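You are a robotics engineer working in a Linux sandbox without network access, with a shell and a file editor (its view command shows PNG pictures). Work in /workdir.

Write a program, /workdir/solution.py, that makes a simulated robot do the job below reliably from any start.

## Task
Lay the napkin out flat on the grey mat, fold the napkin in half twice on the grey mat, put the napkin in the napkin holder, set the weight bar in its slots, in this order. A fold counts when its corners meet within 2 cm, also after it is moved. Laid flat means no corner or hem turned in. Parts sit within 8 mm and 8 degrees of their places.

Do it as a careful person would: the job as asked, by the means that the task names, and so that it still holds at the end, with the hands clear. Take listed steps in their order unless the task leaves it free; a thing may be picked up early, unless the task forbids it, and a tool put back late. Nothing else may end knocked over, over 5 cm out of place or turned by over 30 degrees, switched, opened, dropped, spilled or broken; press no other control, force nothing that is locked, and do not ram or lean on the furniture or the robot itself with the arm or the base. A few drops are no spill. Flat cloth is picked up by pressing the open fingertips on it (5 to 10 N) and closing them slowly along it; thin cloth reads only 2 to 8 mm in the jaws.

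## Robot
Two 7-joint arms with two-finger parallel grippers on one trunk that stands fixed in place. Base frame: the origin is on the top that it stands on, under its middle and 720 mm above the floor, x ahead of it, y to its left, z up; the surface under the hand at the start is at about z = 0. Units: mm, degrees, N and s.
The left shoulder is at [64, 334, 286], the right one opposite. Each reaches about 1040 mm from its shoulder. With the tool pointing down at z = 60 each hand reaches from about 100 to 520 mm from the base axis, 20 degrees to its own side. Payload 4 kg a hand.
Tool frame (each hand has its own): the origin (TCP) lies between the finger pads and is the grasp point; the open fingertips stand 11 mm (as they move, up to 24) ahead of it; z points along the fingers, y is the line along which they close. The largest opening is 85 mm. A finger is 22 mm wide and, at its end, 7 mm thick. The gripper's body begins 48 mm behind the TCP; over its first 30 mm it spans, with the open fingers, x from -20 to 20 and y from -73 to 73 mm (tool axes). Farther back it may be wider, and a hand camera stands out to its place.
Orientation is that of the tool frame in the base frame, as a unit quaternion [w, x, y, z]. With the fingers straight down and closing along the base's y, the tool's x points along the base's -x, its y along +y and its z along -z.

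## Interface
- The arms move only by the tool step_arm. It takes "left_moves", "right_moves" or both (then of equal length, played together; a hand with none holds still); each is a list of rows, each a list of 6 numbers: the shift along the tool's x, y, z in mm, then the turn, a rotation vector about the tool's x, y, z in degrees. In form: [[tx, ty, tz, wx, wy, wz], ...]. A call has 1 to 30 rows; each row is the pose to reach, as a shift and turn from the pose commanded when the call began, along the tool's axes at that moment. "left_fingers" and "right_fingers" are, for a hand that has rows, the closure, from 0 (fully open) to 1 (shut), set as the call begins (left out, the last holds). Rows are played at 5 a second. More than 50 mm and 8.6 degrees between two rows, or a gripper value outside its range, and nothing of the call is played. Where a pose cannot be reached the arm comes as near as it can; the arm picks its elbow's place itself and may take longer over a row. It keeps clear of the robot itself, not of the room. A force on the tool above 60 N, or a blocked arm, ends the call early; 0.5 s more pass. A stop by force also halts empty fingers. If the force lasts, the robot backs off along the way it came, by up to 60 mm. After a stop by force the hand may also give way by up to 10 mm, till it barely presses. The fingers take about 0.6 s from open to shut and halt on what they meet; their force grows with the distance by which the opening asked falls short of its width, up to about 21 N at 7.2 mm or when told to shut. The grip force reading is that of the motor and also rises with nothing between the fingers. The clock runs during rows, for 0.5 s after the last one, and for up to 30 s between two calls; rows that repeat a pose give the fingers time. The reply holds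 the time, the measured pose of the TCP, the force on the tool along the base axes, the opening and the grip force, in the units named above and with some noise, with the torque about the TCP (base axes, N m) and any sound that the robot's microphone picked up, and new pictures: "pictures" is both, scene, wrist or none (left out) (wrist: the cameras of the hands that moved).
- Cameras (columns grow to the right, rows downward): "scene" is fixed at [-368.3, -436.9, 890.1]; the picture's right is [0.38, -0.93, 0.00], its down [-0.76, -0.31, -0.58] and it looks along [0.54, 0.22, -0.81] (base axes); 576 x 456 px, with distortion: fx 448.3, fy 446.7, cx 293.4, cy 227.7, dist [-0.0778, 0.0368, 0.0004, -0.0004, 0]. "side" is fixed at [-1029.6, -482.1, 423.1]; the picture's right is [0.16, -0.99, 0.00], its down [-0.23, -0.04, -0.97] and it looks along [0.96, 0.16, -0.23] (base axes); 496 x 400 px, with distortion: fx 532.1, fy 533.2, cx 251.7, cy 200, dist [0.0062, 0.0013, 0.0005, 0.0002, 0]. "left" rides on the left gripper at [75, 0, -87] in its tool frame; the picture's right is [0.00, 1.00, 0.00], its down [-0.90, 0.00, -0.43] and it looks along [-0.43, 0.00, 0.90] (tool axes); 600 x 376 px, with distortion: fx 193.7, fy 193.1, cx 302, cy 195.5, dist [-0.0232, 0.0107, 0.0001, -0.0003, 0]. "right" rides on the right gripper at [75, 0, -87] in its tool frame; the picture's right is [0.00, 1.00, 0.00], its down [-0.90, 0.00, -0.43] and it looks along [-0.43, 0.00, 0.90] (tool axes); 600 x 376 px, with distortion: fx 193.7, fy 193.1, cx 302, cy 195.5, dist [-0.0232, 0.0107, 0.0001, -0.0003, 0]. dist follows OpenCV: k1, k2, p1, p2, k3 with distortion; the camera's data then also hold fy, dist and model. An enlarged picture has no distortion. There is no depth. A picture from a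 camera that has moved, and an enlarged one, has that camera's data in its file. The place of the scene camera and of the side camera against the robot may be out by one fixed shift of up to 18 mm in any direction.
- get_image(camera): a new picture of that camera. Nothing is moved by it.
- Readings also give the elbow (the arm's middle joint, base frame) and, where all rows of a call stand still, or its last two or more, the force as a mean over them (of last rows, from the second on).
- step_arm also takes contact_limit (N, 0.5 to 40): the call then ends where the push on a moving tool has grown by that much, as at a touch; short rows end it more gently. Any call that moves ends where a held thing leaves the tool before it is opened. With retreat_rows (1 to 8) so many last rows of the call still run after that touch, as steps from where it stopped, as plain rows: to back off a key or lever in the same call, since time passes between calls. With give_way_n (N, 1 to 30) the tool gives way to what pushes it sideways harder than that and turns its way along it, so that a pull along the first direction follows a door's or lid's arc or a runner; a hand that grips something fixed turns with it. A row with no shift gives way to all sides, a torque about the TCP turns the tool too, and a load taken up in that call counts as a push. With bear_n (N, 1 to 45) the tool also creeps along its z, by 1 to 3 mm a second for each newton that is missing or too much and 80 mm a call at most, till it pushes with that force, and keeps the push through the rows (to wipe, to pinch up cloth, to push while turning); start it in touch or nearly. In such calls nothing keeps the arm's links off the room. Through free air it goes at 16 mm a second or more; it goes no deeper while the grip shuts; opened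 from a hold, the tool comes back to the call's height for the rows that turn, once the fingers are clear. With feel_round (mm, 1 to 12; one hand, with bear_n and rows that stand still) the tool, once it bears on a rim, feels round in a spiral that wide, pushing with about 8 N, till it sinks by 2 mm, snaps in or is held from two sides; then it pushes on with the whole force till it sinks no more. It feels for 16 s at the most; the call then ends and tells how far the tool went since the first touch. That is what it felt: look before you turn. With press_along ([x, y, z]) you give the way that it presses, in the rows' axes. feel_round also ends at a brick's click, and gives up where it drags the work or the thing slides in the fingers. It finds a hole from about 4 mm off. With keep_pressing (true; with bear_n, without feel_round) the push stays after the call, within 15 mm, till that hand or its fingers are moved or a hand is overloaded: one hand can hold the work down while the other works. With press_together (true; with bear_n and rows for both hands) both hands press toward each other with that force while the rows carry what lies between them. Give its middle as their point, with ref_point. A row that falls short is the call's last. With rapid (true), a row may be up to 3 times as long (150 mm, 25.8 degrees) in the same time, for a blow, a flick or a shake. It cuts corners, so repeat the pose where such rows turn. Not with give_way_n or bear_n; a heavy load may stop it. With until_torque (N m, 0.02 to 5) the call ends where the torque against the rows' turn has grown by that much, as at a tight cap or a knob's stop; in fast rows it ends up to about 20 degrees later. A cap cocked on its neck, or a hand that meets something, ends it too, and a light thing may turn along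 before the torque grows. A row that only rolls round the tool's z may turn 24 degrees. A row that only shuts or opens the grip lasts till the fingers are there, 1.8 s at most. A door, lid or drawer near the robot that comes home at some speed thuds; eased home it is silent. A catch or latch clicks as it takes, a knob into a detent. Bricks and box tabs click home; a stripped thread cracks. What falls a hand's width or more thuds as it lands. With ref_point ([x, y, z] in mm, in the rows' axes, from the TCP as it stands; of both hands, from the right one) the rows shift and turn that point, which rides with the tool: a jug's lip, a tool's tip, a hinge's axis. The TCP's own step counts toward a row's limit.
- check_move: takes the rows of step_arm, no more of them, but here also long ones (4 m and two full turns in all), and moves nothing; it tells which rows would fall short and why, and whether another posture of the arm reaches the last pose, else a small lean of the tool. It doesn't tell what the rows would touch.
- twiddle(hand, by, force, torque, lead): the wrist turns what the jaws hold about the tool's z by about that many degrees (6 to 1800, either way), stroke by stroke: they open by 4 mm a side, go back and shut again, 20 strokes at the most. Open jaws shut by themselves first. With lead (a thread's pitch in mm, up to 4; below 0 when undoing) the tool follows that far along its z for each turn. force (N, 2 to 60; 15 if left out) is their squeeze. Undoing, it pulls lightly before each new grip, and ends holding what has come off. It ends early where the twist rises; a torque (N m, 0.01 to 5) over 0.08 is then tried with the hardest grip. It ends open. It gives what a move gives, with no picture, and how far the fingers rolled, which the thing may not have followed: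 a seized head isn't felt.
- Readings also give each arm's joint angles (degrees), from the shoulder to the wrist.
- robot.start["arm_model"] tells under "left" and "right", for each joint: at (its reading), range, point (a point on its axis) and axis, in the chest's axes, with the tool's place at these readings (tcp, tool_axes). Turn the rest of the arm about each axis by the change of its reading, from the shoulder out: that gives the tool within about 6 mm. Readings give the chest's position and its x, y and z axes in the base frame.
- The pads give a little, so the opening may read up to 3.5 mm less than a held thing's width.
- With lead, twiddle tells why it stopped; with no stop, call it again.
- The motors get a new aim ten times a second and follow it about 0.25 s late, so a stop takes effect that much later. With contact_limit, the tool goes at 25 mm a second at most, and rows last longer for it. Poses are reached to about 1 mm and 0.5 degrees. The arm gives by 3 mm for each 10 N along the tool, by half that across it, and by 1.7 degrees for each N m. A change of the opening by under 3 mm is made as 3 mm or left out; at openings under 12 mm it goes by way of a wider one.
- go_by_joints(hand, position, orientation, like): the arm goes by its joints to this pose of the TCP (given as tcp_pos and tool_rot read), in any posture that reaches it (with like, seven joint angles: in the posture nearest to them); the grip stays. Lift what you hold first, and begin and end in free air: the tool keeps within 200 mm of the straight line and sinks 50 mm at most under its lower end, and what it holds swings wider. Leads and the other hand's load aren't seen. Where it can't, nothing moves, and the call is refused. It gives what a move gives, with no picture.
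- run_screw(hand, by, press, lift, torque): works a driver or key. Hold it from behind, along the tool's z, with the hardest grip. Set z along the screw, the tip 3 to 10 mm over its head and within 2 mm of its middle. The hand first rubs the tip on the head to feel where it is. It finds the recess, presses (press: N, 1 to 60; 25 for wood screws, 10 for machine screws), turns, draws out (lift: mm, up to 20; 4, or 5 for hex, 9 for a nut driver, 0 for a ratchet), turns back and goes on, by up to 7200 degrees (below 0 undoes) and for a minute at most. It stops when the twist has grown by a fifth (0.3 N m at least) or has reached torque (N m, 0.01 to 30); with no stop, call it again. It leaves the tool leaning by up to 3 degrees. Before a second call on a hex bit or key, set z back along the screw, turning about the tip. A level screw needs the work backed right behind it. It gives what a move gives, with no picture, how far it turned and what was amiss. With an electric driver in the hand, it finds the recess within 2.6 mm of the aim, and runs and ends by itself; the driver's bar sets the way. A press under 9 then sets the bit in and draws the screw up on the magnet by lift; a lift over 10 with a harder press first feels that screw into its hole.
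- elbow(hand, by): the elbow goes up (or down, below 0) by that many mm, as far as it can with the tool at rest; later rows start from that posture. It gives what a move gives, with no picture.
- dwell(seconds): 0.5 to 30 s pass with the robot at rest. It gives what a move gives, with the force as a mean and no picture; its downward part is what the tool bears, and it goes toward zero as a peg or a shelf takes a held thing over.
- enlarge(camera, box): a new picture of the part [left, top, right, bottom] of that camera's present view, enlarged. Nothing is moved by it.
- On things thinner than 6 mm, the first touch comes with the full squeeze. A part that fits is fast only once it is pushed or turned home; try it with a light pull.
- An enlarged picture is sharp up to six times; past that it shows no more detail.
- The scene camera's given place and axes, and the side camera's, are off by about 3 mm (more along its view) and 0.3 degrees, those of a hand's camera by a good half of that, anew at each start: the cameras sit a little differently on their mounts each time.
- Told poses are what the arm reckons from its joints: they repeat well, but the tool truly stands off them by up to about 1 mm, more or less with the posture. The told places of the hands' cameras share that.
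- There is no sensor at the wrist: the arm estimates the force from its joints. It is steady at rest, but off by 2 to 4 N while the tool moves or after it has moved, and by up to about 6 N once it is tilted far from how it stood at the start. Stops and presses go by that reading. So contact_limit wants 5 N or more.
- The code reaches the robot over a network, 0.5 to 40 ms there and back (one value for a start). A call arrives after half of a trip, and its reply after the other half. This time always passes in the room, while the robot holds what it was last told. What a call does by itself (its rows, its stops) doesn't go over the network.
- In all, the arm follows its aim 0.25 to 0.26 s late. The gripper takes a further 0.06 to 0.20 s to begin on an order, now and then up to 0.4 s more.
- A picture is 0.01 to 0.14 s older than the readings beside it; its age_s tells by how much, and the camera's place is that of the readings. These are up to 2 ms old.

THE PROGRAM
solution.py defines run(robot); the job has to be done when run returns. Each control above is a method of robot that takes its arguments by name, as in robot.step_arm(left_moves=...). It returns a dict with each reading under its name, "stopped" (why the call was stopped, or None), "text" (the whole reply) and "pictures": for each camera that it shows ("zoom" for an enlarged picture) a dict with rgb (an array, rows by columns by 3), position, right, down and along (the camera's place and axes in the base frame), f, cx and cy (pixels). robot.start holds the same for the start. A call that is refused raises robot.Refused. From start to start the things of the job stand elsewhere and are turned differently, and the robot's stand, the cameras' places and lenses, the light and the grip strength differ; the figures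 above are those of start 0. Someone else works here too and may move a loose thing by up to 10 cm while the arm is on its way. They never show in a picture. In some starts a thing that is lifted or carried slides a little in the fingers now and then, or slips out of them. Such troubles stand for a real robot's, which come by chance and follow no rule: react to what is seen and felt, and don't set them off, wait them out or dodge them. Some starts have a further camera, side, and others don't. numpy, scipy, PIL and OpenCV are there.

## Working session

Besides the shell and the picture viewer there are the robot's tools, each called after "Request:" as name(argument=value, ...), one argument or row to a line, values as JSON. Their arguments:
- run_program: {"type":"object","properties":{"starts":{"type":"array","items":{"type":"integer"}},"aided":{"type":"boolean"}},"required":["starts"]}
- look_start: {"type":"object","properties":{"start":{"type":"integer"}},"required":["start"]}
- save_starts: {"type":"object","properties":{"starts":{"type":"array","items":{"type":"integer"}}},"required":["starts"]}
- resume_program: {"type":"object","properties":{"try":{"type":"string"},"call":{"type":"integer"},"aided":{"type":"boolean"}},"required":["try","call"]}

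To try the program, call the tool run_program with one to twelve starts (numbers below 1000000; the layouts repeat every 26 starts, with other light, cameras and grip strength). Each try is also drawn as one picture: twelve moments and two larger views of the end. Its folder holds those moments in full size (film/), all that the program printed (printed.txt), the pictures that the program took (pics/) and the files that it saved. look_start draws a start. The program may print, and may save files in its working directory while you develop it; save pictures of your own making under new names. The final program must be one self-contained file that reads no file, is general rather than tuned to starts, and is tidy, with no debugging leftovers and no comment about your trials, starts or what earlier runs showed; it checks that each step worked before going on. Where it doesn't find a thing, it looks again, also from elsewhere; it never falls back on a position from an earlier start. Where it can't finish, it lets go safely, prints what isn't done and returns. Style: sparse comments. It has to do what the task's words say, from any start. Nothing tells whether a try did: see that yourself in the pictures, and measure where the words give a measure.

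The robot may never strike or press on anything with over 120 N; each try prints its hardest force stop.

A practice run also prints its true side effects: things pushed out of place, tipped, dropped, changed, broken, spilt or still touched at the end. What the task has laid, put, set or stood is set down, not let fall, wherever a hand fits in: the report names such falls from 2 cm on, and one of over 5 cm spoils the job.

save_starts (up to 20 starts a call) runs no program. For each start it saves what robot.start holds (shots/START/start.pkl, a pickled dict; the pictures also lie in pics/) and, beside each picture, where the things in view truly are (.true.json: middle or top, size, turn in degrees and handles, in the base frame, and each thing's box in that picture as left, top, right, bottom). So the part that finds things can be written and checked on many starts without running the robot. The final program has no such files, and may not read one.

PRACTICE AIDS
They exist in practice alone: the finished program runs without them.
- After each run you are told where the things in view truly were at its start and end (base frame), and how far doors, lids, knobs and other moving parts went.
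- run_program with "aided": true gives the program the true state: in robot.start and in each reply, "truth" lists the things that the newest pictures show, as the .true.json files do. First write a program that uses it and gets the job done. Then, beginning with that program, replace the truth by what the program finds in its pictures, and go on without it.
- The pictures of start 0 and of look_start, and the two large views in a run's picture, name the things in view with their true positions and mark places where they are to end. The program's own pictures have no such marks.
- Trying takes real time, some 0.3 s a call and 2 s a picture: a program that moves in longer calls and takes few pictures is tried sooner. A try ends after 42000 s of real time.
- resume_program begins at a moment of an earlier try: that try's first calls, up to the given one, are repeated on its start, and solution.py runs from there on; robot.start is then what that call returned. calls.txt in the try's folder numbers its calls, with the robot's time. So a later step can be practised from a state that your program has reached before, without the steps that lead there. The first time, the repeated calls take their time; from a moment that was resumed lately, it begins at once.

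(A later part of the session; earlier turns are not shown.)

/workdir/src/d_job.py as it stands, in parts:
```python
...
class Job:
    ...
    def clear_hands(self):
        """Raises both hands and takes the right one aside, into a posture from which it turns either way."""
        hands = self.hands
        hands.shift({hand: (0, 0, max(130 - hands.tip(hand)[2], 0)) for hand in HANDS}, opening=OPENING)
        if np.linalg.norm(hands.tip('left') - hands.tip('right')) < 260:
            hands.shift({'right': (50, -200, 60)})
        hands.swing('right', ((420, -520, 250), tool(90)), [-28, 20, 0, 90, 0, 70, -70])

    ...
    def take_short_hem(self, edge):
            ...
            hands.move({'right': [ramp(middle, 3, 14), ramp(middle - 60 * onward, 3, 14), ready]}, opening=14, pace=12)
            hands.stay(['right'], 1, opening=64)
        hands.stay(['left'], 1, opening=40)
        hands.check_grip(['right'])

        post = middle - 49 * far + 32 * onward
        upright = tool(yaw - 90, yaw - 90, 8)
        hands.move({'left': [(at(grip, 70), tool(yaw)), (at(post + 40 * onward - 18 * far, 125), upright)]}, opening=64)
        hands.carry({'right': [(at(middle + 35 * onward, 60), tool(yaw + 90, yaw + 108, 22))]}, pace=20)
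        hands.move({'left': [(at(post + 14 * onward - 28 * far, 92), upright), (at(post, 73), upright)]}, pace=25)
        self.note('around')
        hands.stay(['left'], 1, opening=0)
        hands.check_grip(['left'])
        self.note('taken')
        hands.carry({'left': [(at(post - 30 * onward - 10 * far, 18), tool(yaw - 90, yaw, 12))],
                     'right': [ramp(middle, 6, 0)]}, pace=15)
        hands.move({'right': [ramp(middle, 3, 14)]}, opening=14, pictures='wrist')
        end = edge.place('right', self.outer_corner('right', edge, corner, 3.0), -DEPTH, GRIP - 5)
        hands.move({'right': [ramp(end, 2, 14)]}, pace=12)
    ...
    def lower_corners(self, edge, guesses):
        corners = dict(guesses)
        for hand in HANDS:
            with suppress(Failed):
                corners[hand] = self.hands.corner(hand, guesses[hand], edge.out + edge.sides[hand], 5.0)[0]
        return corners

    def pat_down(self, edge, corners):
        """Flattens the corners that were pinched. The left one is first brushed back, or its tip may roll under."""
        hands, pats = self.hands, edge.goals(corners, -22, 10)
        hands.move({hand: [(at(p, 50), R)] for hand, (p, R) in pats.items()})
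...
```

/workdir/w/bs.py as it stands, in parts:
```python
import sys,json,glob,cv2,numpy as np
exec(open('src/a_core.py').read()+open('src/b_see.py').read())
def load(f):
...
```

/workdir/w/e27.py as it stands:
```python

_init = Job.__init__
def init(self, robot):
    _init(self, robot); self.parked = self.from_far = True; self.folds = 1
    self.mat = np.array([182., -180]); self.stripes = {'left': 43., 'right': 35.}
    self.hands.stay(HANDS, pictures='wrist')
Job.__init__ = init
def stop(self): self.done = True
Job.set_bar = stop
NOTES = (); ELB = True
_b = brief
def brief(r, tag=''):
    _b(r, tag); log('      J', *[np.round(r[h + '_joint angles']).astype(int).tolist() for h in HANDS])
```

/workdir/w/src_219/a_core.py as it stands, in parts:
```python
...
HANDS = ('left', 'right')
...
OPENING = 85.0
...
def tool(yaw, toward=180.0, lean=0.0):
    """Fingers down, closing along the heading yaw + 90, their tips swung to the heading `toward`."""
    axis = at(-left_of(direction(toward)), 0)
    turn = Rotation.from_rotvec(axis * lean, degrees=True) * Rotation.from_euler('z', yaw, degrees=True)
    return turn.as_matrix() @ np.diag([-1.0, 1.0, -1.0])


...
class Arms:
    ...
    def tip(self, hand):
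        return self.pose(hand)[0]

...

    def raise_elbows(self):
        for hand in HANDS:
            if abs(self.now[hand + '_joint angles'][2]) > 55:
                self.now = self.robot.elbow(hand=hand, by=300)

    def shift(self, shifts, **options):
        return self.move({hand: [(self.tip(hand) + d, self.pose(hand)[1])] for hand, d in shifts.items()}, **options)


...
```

```bash
cd /workdir && python3 - <<'E'
import re
p='src/a_core.py'; s=open(p).read()
s=s.replace("""    def raise_elbows(self):
        for hand in HANDS:
            if abs(self.now[hand + '_joint angles'][2]) > 55:
                self.now = self.robot.elbow(hand=hand, by=300)
""","""    def elbow(self, hand, by):
        with suppress(self.robot.Refused):
            self.now = self.robot.elbow(hand=hand, by=by)

    def raise_elbows(self):
        for hand in HANDS:
            if abs(self.now[hand + '_joint angles'][2]) > 55:
                self.elbow(hand, 300)
""")
open(p,'w').write(s)
p='src/d_job.py'; s=open(p).read()
s=s.replace("""tool(yaw + 90, yaw + 108, 22))]}, pace=20)
""","""tool(yaw + 90, yaw + 108, 22))]}, pace=20)
        hands.elbow('right', -30)
""")
s=s.replace("""        hands.shift({hand: (0, 0, max(130 - hands.tip(hand)[2], 0)) for hand in HANDS}, opening=OPENING)
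        if np.linalg.norm(hands.tip('left') - hands.tip('right')) < 260:
            hands.shift({'right': (50, -200, 60)})
""","""        with suppress(Failed):
            hands.shift({hand: (0, 0, max(130 - hands.tip(hand)[2], 0)) for hand in HANDS}, opening=OPENING)
        if hands.tip('left')[2] < 120:
            hands.shift({'left': (0, 100, 130 - hands.tip('left')[2])})
        if np.linalg.norm(hands.tip('left') - hands.tip('right')) < 260:
            hands.shift({'right': (50, -200, max(190 - hands.tip('right')[2], 60))})
""")
open(p,'w').write(s)
E
sh mk.sh w/e27.py
```

```text
1524 solution.py
```

Request:
resume_program(
  try="225_start233",
  call=94,
  aided=true,
)

```text
start 233: the program ran to its end; ended at 308 s after 58 calls; force stops 0; side effects: none; picture: runs/227_start233/film.png
truly, at the start (base frame, mm): napkin middle [247.0, -68.0, 10.0], its own corners [[165.0, 106.0, 1.0], [92.0, -159.0, 2.0], [211.0, -177.0, 2.0], [344.0, 56.0, 4.0]], 53% lying open; grey mat top [182.0, -180.0, 0.0], turned -90.0 degrees; napkin holder top [100.0, -580.0, 4.0], turned -90.0 degrees; weight bar middle [290.0, -459.0, 17.0], turned -103.0 degrees; napkin holder middle [100.0, -580.0, 21.0], turned -90.0 degrees
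truly, at the end (base frame, mm): napkin middle [104.0, -581.0, 8.0], its own corners [[195.0, -665.0, 5.0], [189.0, -667.0, 11.0], [204.0, -663.0, 12.0], [206.0, -670.0, 5.0]], 26% lying open; grey mat top [182.0, -180.0, 0.0], turned -90.0 degrees; napkin holder top [100.0, -580.0, 4.0], turned -90.0 degrees; weight bar middle [600.0, -570.0, 17.0], turned 90.0 degrees; napkin holder middle [100.0, -580.0, 21.0], turned -90.0 degrees
```

```bash
cd /workdir && grep -v '^      J' runs/227_start233/log.txt | sed -n 18,50p | cut -c1-220
```

```text
take_short_:3    t217.4 r44 l[236,-269,33] F[1,0,0] w1.6 r[293,-264,22] F[0,-2,1] w44.4 E[177,31,558][192,-670,496] | [[394,67,2],[391,-307,2],[400,-303,1],[400,73,1]] 0.5 55.0
take_short_:2    t218.3 r47 l[232,-264,12] F[1,1,1] w1.6 r[293,-273,19] F[0,-1,0] w24.4 E[172,-5,515][186,-674,494] | [[394,67,2],[389,-307,1],[397,-303,1],[400,73,1]] 0.5 27.0
take_short_:1    t219.5 r53 l[232,-264,12] F[0,1,0] w1.6 r[292,-280,10] F[1,-2,5] w2.0 E[173,-4,515][188,-678,485] | [[394,67,2],[388,-307,2],[394,-304,1],[400,73,1]] 0.5 27.0
take_short_:1    t220.7 r58 l[232,-264,12] F[0,1,0] w39.6 r[292,-280,10] F[1,-2,5] w2.0 E[173,-4,515][188,-678,485] | [[394,67,2],[388,-307,2],[394,-304,1],[400,73,1]] 0.51 25.0
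take_short_:14   t224.1 r71 l[224,-213,125] F[1,1,0] w64.0 r[292,-280,10] F[1,-2,5] w2.0 E[180,69,593][188,-678,485] | [[394,67,2],[387,-307,2],[394,-304,1],[400,73,1]] 0.51 25.0
take_short_:8    t226.4 r81 l[224,-213,125] F[1,1,0] w63.6 r[293,-246,59] F[1,0,-1] w2.0 E[180,68,593][285,-295,640] | [[394,67,2],[383,-278,52],[392,-273,49],[400,73,1]] 0.45 95.0
take_short_:4    t230.1 r95 l[243,-249,74] F[1,1,1] w63.6 r[293,-246,59] F[-1,0,-1] w2.0 E[193,28,546][320,-373,614] | [[394,67,2],[382,-279,51],[391,-276,47],[400,73,1]] 0.45 95.0
take_short_:1    t231.5 r100 l[243,-250,74] F[1,1,1] w2.0 r[293,-246,59] F[-1,-1,-1] w2.0 E[193,28,546][320,-373,614] | [[394,67,2],[382,-279,51],[390,-277,47],[400,73,1]] 0.45 96.0
take_short_:8    t233.6 r112 l[232,-282,16] F[-1,-3,1] w2.0 r[293,-279,13] F[2,2,4] w2.0 E[192,-51,408][151,-713,435] | [[394,67,2],[385,-308,2],[386,-306,2],[399,72,1]] 0.5 40.0
take_short_:1    t234.8 r119 l[229,-281,16] F[-4,-1,1] w2.0 r[296,-278,13] F[6,0,3] w14.0 E[195,-49,410][139,-720,423] | [[394,67,2],[385,-308,1],[388,-306,1],[399,72,1]] 0.5 40.0
  S corner seen [ 389.  -308.4] true [[385,-308,1],[388,-306,1]]
take_short_:7    t236.8 r128 l[234,-281,18] F[1,0,0] w2.0 r[375,-273,14] F[-2,-2,1] w14.0 E[199,-47,412][198,-706,414] | [[394,67,2],[394,-293,24],[394,-295,27],[399,72,1]] 0.5 42.0
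take_short_:1    t238.0 r133 l[234,-281,18] F[1,0,0] w2.0 r[376,-278,8] F[1,-1,1] w2.0 E[199,-47,412][204,-703,416] | [[394,67,2],[394,-294,24],[395,-296,26],[399,72,1]] 0.5 42.0
second_fold:10   t240.6 r146 l[229,-143,155] F[2,1,1] w2.0 r[370,-137,155] F[0,0,-1] w2.0 E[210,137,628][232,-356,669] | [[394,67,2],[387,-137,178],[387,-136,179],[399,72,1]] 0.31 179.0
second_fold:2    t242.2 r154 l[228,-103,152] F[1,-1,0] w2.0 r[369,-98,151] F[1,-1,-1] w2.0 E[202,189,656][262,-310,654] | [[394,67,2],[386,-95,174],[386,-95,176],[399,72,1]] 0.29 176.0
  S corner seen [399.6  74.1] true [[394,67,2],[399,72,1]]
second_fold:11   t245.0 r169 l[238,25,24] F[1,1,0] w2.0 r[380,32,11] F[0,0,0] w2.0 E[228,193,647][330,-64,468] | [[391,60,2],[395,45,32],[396,46,32],[397,64,1]] 0.25 47.0
second_fold:1    t246.2 r174 l[238,24,23] F[1,1,0] w24.0 r[379,32,18] F[1,0,-3] w24.0 E[228,192,646][329,-66,473] | [[393,60,2],[387,50,34],[392,49,34],[399,65,1]] 0.25 41.0
second_fold:9    t249.3 r179 l[236,75,80] F[2,-1,0] w24.0 r[379,83,80] F[0,-1,-2] w24.0 E[200,288,680][339,-187,567] | [[393,60,1],[396,60,5],[397,64,4],[401,65,1]] 0.25 24.0
second_fold:8    t252.3 r181 l[236,75,80] F[2,-1,0] w24.0 r[470,-199,170] F[0,-1,-2] w24.0 E[200,288,680][253,-370,658] | [[393,60,1],[396,60,5],[397,64,4],[401,65,1]] 0.25 24.0
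clear_hands:2    t254.5 r182 l[236,75,130] F[0,1,0] w85.2 r[470,-199,170] F[0,-1,-2] w85.2 E[156,325,696][253,-370,658] | [[393,60,1],[396,60,5],[397,64,4],[401,65,1]] 0.25 24.0
swing right [-29.6, 15.6, -1.9, 94.3, 0.4, 70.3, -62.2] 256.9
swing left [36.9, 14.6, -4.3, 70.4, -8.0, 87.1, 48.7] 261.1
   SEEN area 0.246 no dep -5.8 corners [[214, 66], [203, -106], [398, -120], [396, 62]] len [171.0, 196.0, 183.0, 183.0] sides [172.0, 206.0, 189.0, 190.0] square [[209, 65], [198, -106], [404, -121], [399, 68]]
   TRUE folds 2 open 0.25 top 24.0 mid [307.0, -24.0, 4.0] d03 9 d12 4 spread 9.4 [[393,60,1],[396,60,5],[397,64,4],[401,65,1]]
look:12          t264.1 r189 l[380,-10,396] F[1,0,0] w85.2 r[191,-569,268] F[1,0,-1] w0.0 E[147,271,693][126,-369,700] | [[393,60,1],[396,60,5],[397,64,4],[401,65,1]] 0.25 24.0
   LOCATE HOLDER z20 score 0.59 [  99.1 -580.9] 0.00
look:3           t266.0 r192 l[380,-10,396] F[1,1,0] w85.2 r[120,-582,168] F[1,1,0] w0.0 E[147,271,693][144,-392,693] | [[393,60,1],[396,60,5],[397,64,4],[401,65,1]] 0.25 24.0
   LOCATE HOLDER z20 score 0.48 [  98.9 -580.3] 0.00
put_away:12      t269.7 r195 l[380,-10,396] F[1,1,0] w85.2 r[381,-400,199] F[0,0,0] w0.0 E[147,271,693][121,-352,702] | [[393,60,1],[396,60,5],[397,64,4],[401,65,1]] 0.25 24.0
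hover:12         t272.8 r198 l[380,-10,396] F[1,1,-1] w85.2 r[299,-104,110] F[1,-1,0] w51.6 E[148,271,693][204,-288,679] | [[393,60,1],[396,60,5],[397,64,4],[401,65,1]] 0.25 24.0
   EDGE [303. -24.] -91 [ 300.6 -115.5]
press:5          t274.3 r199 l[380,-10,396] F[1,1,0] w85.2 r[301,-102,5] F[0,-1,0] w51.6 E[147,271,693][285,-256,633] | [[393,60,1],[396,60,5],[397,64,4],[401,65,1]] 0.25 24.0
```

```bash
cd /workdir && for d in runs/224_start2{17,18,19,20,21,22,23,24,25,26,27} runs/216_start18{2,3,4,5}; do echo $d; grep -B3 -A2 -m1 'S corner seen' $d/log.txt | grep take_short | cut -c1-100; done
```

```text
runs/224_start217
take_short_:1    t237.6 r425 l[249,-250,74] F[0,2,1] w2.6 r[298,-247,60] F[-2,-4,0] w1.9 | [[410,64,
take_short_:8    t239.7 r437 l[236,-282,17] F[-2,-2,2] w1.9 r[298,-280,13] F[-1,1,2] w1.9 | [[409,62
take_short_:1    t240.9 r444 l[234,-281,17] F[-4,-1,1] w1.9 r[300,-279,13] F[3,-3,2] w14.1 | [[409,6
take_short_:7    t242.9 r454 l[238,-280,18] F[0,1,1] w1.9 r[376,-276,14] F[-4,-2,1] w14.1 | [[409,62
take_short_:1    t244.1 r461 l[238,-280,18] F[0,1,1] w1.9 r[379,-282,9] F[-4,-2,2] w1.9 | [[409,62,3
runs/224_start218
take_short_:1    t207.0 r396 l[249,-252,73] F[-2,0,1] w1.9 r[297,-248,58] F[-1,-1,-2] w1.9 | [[403,6
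take_short_:8    t209.1 r407 l[238,-283,18] F[0,-5,0] w1.9 r[298,-281,14] F[0,3,1] w1.9 | [[402,64,3
take_short_:1    t209.9 r411 l[234,-282,16] F[-5,0,-1] w1.9 r[302,-282,13] F[5,-1,0] w14.1 | [[402,6
take_short_:7    t211.8 r421 l[240,-282,18] F[1,0,1] w1.9 r[376,-272,14] F[0,0,-1] w14.1 | [[402,64,
take_short_:1    t213.1 r427 l[240,-282,18] F[1,0,1] w1.9 r[379,-279,9] F[0,1,-2] w1.9 | [[402,64,3]
runs/224_start219
take_short_:1    t196.4 r391 l[245,-251,73] F[0,1,1] w2.1 r[294,-247,59] F[-1,-1,3] w2.1 | [[404,62,
take_short_:8    t198.6 r403 l[234,-280,16] F[-1,-1,2] w2.1 r[295,-282,13] F[2,1,10] w2.1 | [[404,60
take_short_:1    t199.8 r409 l[231,-280,16] F[-5,4,0] w2.1 r[297,-279,13] F[6,-2,7] w14.1 | [[404,60
take_short_:7    t201.7 r419 l[235,-280,18] F[2,-2,-1] w2.1 r[373,-277,13] F[-1,0,2] w14.1 | [[404,6
take_short_:1    t202.9 r426 l[235,-280,18] F[3,-2,0] w2.1 r[376,-284,9] F[0,0,3] w2.1 | [[404,60,3]
runs/224_start220
take_short_:1    t226.2 r417 l[243,-247,73] F[-2,1,-1] w2.2 r[292,-245,59] F[2,2,0] w2.2 | [[406,67,
take_short_:8    t228.3 r428 l[231,-279,17] F[-2,-4,1] w2.2 r[292,-276,13] F[3,7,2] w2.2 | [[404,64,
take_short_:1    t229.5 r434 l[229,-279,16] F[-5,-2,-1] w2.2 r[295,-277,14] F[4,3,2] w14.0 | [[404,6
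take_short_:7    t231.6 r444 l[234,-278,18] F[0,0,0] w2.2 r[371,-273,13] F[0,4,0] w14.0 | [[404,64,1
take_short_:1    t232.9 r450 l[233,-279,18] F[0,-1,0] w2.2 r[373,-279,9] F[0,1,0] w2.2 | [[404,64,1]
runs/224_start221
take_short_:1    t209.3 r464 l[247,-244,73] F[0,2,1] w1.9 r[297,-240,60] F[-2,-2,1] w1.9 | [[406,67,
take_short_:8    t211.5 r475 l[236,-275,17] F[0,-2,0] w1.9 r[296,-274,13] F[-2,3,4] w1.9 | [[406,65,
take_short_:1    t212.2 r480 l[233,-274,17] F[-4,2,0] w1.9 r[300,-273,14] F[3,-1,2] w14.1 | [[406,65
take_short_:7    t214.1 r489 l[237,-274,18] F[0,0,0] w1.9 r[376,-267,14] F[-2,-1,0] w14.1 | [[406,65
take_short_:1    t215.3 r495 l[237,-274,18] F[0,0,0] w1.9 r[378,-274,8] F[-2,0,1] w1.9 | [[406,65,2]
runs/224_start222
take_short_:1    t230.9 r465 l[251,-257,73] F[-1,2,-1] w2.1 r[300,-254,61] F[3,-2,-1] w2.1 | [[404,6
take_short_:8    t233.0 r477 l[240,-287,17] F[-2,-2,0] w2.1 r[301,-287,13] F[1,2,2] w2.1 | [[404,66,
take_short_:1    t234.2 r483 l[238,-288,16] F[-6,2,0] w2.1 r[304,-287,13] F[7,1,2] w14.0 | [[404,66,
take_short_:7    t236.1 r490 l[243,-288,18] F[-1,2,-2] w2.1 r[381,-271,14] F[1,1,2] w14.0 | [[404,66
take_short_:1    t237.3 r495 l[243,-288,18] F[-1,2,-2] w2.1 r[384,-278,8] F[0,0,2] w2.1 | [[404,66,4
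runs/224_start223
take_short_:1    t194.3 r379 l[256,-251,73] F[-1,-1,2] w1.9 r[305,-247,59] F[3,0,-1] w1.9 | [[408,70
take_short_:8    t196.4 r391 l[244,-282,18] F[-2,-4,0] w1.9 r[304,-279,14] F[4,6,2] w1.9 | [[408,67,
take_short_:1    t197.6 r399 l[241,-281,17] F[-5,1,0] w1.9 r[309,-281,13] F[6,0,2] w14.1 | [[408,67,
take_short_:7    t199.6 r409 l[246,-281,18] F[-1,0,0] w1.9 r[382,-269,12] F[2,0,1] w14.1 | [[408,67,
take_short_:1    t200.8 r416 l[246,-281,18] F[-1,0,0] w1.9 r[384,-275,10] F[4,1,2] w1.9 | [[407,67,2
runs/224_start224
take_short_:1    t199.6 r383 l[244,-249,73] F[2,2,-2] w1.9 r[293,-244,60] F[-2,-1,1] w1.9 | [[397,68
take_short_:8    t201.9 r397 l[232,-280,17] F[1,-4,-2] w1.9 r[293,-277,13] F[1,4,4] w1.9 | [[397,65,
take_short_:1    t203.1 r403 l[230,-280,17] F[-1,-1,0] w1.9 r[297,-278,13] F[2,0,2] w13.9 | [[397,65
take_short_:7    t205.1 r414 l[234,-280,18] F[3,0,-2] w1.9 r[371,-273,13] F[-1,1,0] w13.9 | [[397,65
take_short_:1    t206.3 r420 l[234,-280,18] F[3,0,-2] w1.9 r[373,-279,9] F[0,-1,2] w1.9 | [[397,65,2
runs/224_start225
take_short_:1    t218.5 r396 l[246,-251,73] F[0,1,0] w2.1 r[296,-248,59] F[0,-2,3] w2.1 | [[409,64,4
take_short_:8    t220.6 r407 l[235,-276,16] F[3,-7,1] w2.1 r[293,-280,14] F[1,9,7] w2.1 | [[408,61,3
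take_short_:1    t221.8 r414 l[233,-271,16] F[5,-13,0] w2.1 r[294,-277,12] F[-3,13,4] w11.5 | [[408,
take_short_:7    t223.8 r423 l[236,-280,18] F[-1,1,1] w2.1 r[379,-278,15] F[1,0,3] w14.0 | [[408,61,
take_short_:1    t225.0 r429 l[236,-280,18] F[-1,1,1] w2.1 r[375,-279,10] F[1,-1,1] w2.1 | [[408,61,
runs/224_start226
take_short_:1    t214.9 r458 l[243,-251,73] F[-1,-1,-2] w2.2 r[293,-246,60] F[-1,-1,-1] w2.2 | [[399
take_short_:8    t217.0 r470 l[231,-281,17] F[-2,-3,-1] w2.2 r[294,-280,13] F[2,2,3] w2.2 | [[399,63
take_short_:1    t218.2 r477 l[229,-280,16] F[-4,0,-1] w2.2 r[295,-278,13] F[2,-3,2] w14.0 | [[399,6
take_short_:8    t220.4 r486 l[234,-280,18] F[0,0,-2] w2.2 r[377,-273,14] F[-2,-2,0] w14.0 | [[399,6
take_short_:1    t221.7 r492 l[234,-280,18] F[0,0,-2] w2.2 r[379,-280,9] F[-2,-2,1] w2.2 | [[399,63,
runs/224_start227
take_short_:1    t203.2 r386 l[251,-250,73] F[0,1,-1] w2.0 r[299,-247,59] F[-2,0,0] w2.0 | [[411,68,
take_short_:8    t205.3 r398 l[238,-282,18] F[-1,-2,2] w2.0 r[300,-280,14] F[4,1,-2] w2.0 | [[409,66
take_short_:1    t206.5 r405 l[236,-281,16] F[-4,-1,1] w2.0 r[301,-279,13] F[5,0,2] w14.0 | [[409,66
take_short_:7    t208.5 r415 l[241,-281,19] F[1,0,2] w2.0 r[380,-275,13] F[0,-2,0] w14.0 | [[409,66,
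take_short_:1    t209.7 r422 l[241,-281,19] F[2,0,1] w2.0 r[383,-280,9] F[1,-2,1] w2.0 | [[409,66,1]
runs/216_start182
take_short_:1    t194.9 r396 l[243,-246,72] F[2,1,0] w2.0 r[293,-239,60] F[-2,-2,1] w2.0 | [[396,68,
take_short_:8    t197.0 r407 l[232,-272,16] F[3,-8,-1] w2.0 r[292,-273,14] F[-2,6,3] w2.0 | [[396,66
take_short_:1    t198.2 r414 l[231,-276,17] F[-1,-2,0] w2.0 r[298,-272,13] F[3,1,0] w13.9 | [[396,66
take_short_:7    t200.2 r424 l[234,-276,18] F[0,0,-1] w2.0 r[374,-273,12] F[2,-2,0] w13.9 | [[396,66
take_short_:1    t201.4 r430 l[234,-276,18] F[0,0,-1] w2.0 r[375,-280,9] F[2,-1,-1] w2.0 | [[396,66,
runs/216_start183
take_short_:1    t198.1 r365 l[240,-248,74] F[0,0,0] w2.1 r[290,-244,60] F[1,1,1] w2.1 | [[404,66,1]
take_short_:8    t200.2 r377 l[229,-280,16] F[-2,-4,0] w2.1 r[289,-278,13] F[3,5,4] w2.1 | [[403,64,
take_short_:1    t201.3 r383 l[227,-279,16] F[-6,1,0] w2.1 r[294,-278,14] F[7,0,2] w14.1 | [[403,64,
take_short_:7    t203.3 r392 l[231,-279,18] F[-1,0,0] w2.1 r[373,-274,14] F[1,-1,0] w14.1 | [[403,64
take_short_:1    t204.5 r398 l[231,-279,18] F[-1,0,0] w2.1 r[375,-282,9] F[1,2,1] w2.1 | [[403,64,1]
runs/216_start184
take_short_:1    t202.9 r401 l[256,-254,74] F[0,1,-1] w2.1 r[306,-250,60] F[0,0,2] w2.1 | [[416,69,1
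take_short_:8    t205.0 r412 l[244,-285,18] F[-2,-2,-1] w2.1 r[307,-282,13] F[1,3,4] w2.1 | [[413,66
take_short_:1    t206.3 r419 l[243,-284,17] F[-4,2,0] w2.1 r[308,-282,13] F[2,-2,2] w14.0 | [[413,66
take_short_:7    t208.2 r428 l[247,-284,18] F[1,2,0] w2.1 r[386,-272,14] F[-2,-2,2] w14.0 | [[413,66
take_short_:1    t209.4 r434 l[247,-284,18] F[1,2,0] w2.1 r[388,-278,9] F[-2,-1,2] w2.1 | [[413,66,1
runs/216_start185
take_short_:1    t196.2 r368 l[248,-249,73] F[-1,2,1] w1.9 r[297,-246,59] F[0,0,0] w1.9 | [[405,68,3
take_short_:8    t198.3 r380 l[236,-280,17] F[-2,-1,-1] w1.9 r[297,-280,14] F[0,3,-1] w1.9 | [[405,6
take_short_:1    t199.5 r387 l[234,-280,17] F[-6,1,-1] w1.9 r[301,-279,13] F[5,0,-3] w13.9 | [[405,6
take_short_:7    t201.5 r396 l[237,-279,18] F[-1,1,0] w1.9 r[376,-271,13] F[-1,-1,-3] w13.9 | [[405,
take_short_:1    t202.8 r402 l[237,-279,18] F[-1,1,0] w1.9 r[379,-275,9] F[-2,-1,-4] w1.9 | [[405,66
```

```bash
cd /workdir && grep -v '^      J' runs/227_start233/log.txt | sed -n 50,90p | cut -c1-220 | sed 's/E\[[^|]*|/|/'
```

```text
press:5          t274.3 r199 l[380,-10,396] F[1,1,0] w85.2 r[301,-102,5] F[0,-1,0] w51.6 | [[393,60,1],[396,60,5],[397,64,4],[401,65,1]] 0.25 24.0
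press:2          t275.2 r200 l[380,-10,396] F[1,1,0] w85.2 r[302,-102,2] F[0,-3,5] w51.6 | [[393,60,1],[396,60,5],[397,64,4],[401,65,1]] 0.25 24.0
pinch:1          t276.6 r205 l[380,-10,396] F[1,1,0] w85.2 r[302,-101,3] F[0,-3,8] w6.8 | [[393,61,1],[397,51,5],[397,63,5],[400,66,1]] 0.25 27.0
  P next_step run right -9.87 -10.00 5.2 6.8
settle:1         t278.3 r212 l[380,-10,396] F[1,1,0] w85.2 r[302,-101,5] F[1,-2,-1] w23.6 | [[393,61,1],[397,51,6],[397,63,5],[400,66,1]] 0.26 27.0
settle:1         t279.6 r216 l[380,-10,396] F[1,1,0] w85.2 r[302,-101,5] F[1,-2,0] w2.4 | [[393,61,1],[397,47,6],[396,62,6],[400,66,1]] 0.25 29.0
put_away:23      t284.9 r240 l[380,-10,396] F[1,0,0] w85.2 r[398,-650,31] F[0,-1,0] w2.4 | [[477,-482,1],[481,-501,7],[479,-485,7],[484,-477,1]] 0.25 49.0
put_away:26      t290.6 r271 l[380,-10,396] F[1,0,-1] w85.2 r[23,-579,26] F[2,-1,-1] w2.4 | [[195,-666,5],[170,-670,9],[188,-668,11],[196,-674,5]] 0.25 51.0
put_away:1       t291.8 r275 l[380,-10,396] F[1,1,-1] w85.2 r[23,-579,26] F[1,-1,-1] w38.4 | [[195,-666,5],[170,-670,9],[188,-668,11],[196,-674,5]] 0.26 30.0
rise:2           t292.7 r276 l[380,-10,396] F[0,0,-1] w85.2 r[23,-579,111] F[1,-1,-2] w38.4 | [[195,-666,5],[170,-670,9],[188,-668,11],[196,-674,5]] 0.26 30.0
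put_away:3       t294.0 r276 l[380,-10,396] F[0,0,-1] w85.2 r[83,-679,150] F[2,-1,-1] w38.4 | [[195,-666,5],[170,-670,9],[188,-668,11],[196,-674,5]] 0.26 30.0
look:13          t297.6 r280 l[380,-10,396] F[1,0,-1] w85.2 r[237,-600,168] F[0,0,-1] w0.0 | [[195,-666,5],[170,-670,9],[188,-668,11],[196,-674,5]] 0.26 30.0
   TRAY middle [  93.7 -579. ] turn 2.1 len [198.0, 186.0, 193.0, 185.0] sides [206.0, 183.0, 195.0, 192.0] area 0.274 truth [98.0, -581.0, 8.0]
   TRUE folds 2 open 0.26 top 30.0 mid [98.0, -581.0, 8.0] d03 8 d12 18 spread 26.6 [[195,-666,5],[170,-670,9],[188,-668,11],[196,-674,5]]
   EDGE [ 193. -626.] -178 [  -9.3 -633.9]
  U f3 r est-guess [5, 1] err [0, -3] stripe 35.0
hover:13         t300.8 r282 l[380,-10,396] F[1,0,-1] w85.2 r[124,-663,75] F[1,0,-1] w0.0 | [[195,-666,5],[170,-670,9],[188,-668,11],[196,-674,5]] 0.26 30.0
press:3          t301.9 r284 l[380,-10,396] F[1,0,-1] w85.2 r[124,-662,9] F[0,-1,1] w0.0 | [[195,-666,5],[171,-670,10],[188,-668,11],[196,-674,5]] 0.26 30.0
press:2          t302.9 r287 l[380,-10,396] F[1,0,-1] w85.2 r[124,-662,7] F[0,-2,2] w0.0 | [[195,-666,5],[170,-670,11],[188,-667,12],[196,-674,5]] 0.26 30.0
drag:5           t304.4 r296 l[380,-10,396] F[1,0,-1] w85.2 r[146,-662,8] F[-1,0,4] w0.0 | [[195,-665,5],[190,-667,13],[204,-663,13],[207,-670,5]] 0.26 35.0
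drag:2           t305.3 r299 l[380,-10,396] F[0,0,-1] w85.2 r[148,-661,76] F[0,0,-2] w0.0 | [[195,-665,5],[189,-667,11],[204,-663,12],[206,-670,5]] 0.26 32.0
look:13          t308.4 r302 l[380,-10,396] F[1,0,-1] w85.2 r[236,-601,169] F[0,0,0] w0.0 | [[195,-665,5],[189,-667,11],[204,-663,12],[206,-670,5]] 0.26 32.0
   TRAY middle [ 101.7 -579.3] turn 4.9 len [207.0, 187.0, 193.0, 183.0] sides [216.0, 185.0, 196.0, 188.0] area 0.274 truth [104.0, -581.0, 8.0]
   TRUE folds 2 open 0.26 top 32.0 mid [104.0, -581.0, 8.0] d03 12 d12 16 spread 18.3 [[195,-665,5],[189,-667,11],[204,-663,12],[206,-670,5]]
   EDGE [ 193. -626.] -178 [   1.5 -633.5]
  U f3 r est-guess [4, 5] err [0, -2] stripe 35.0
```

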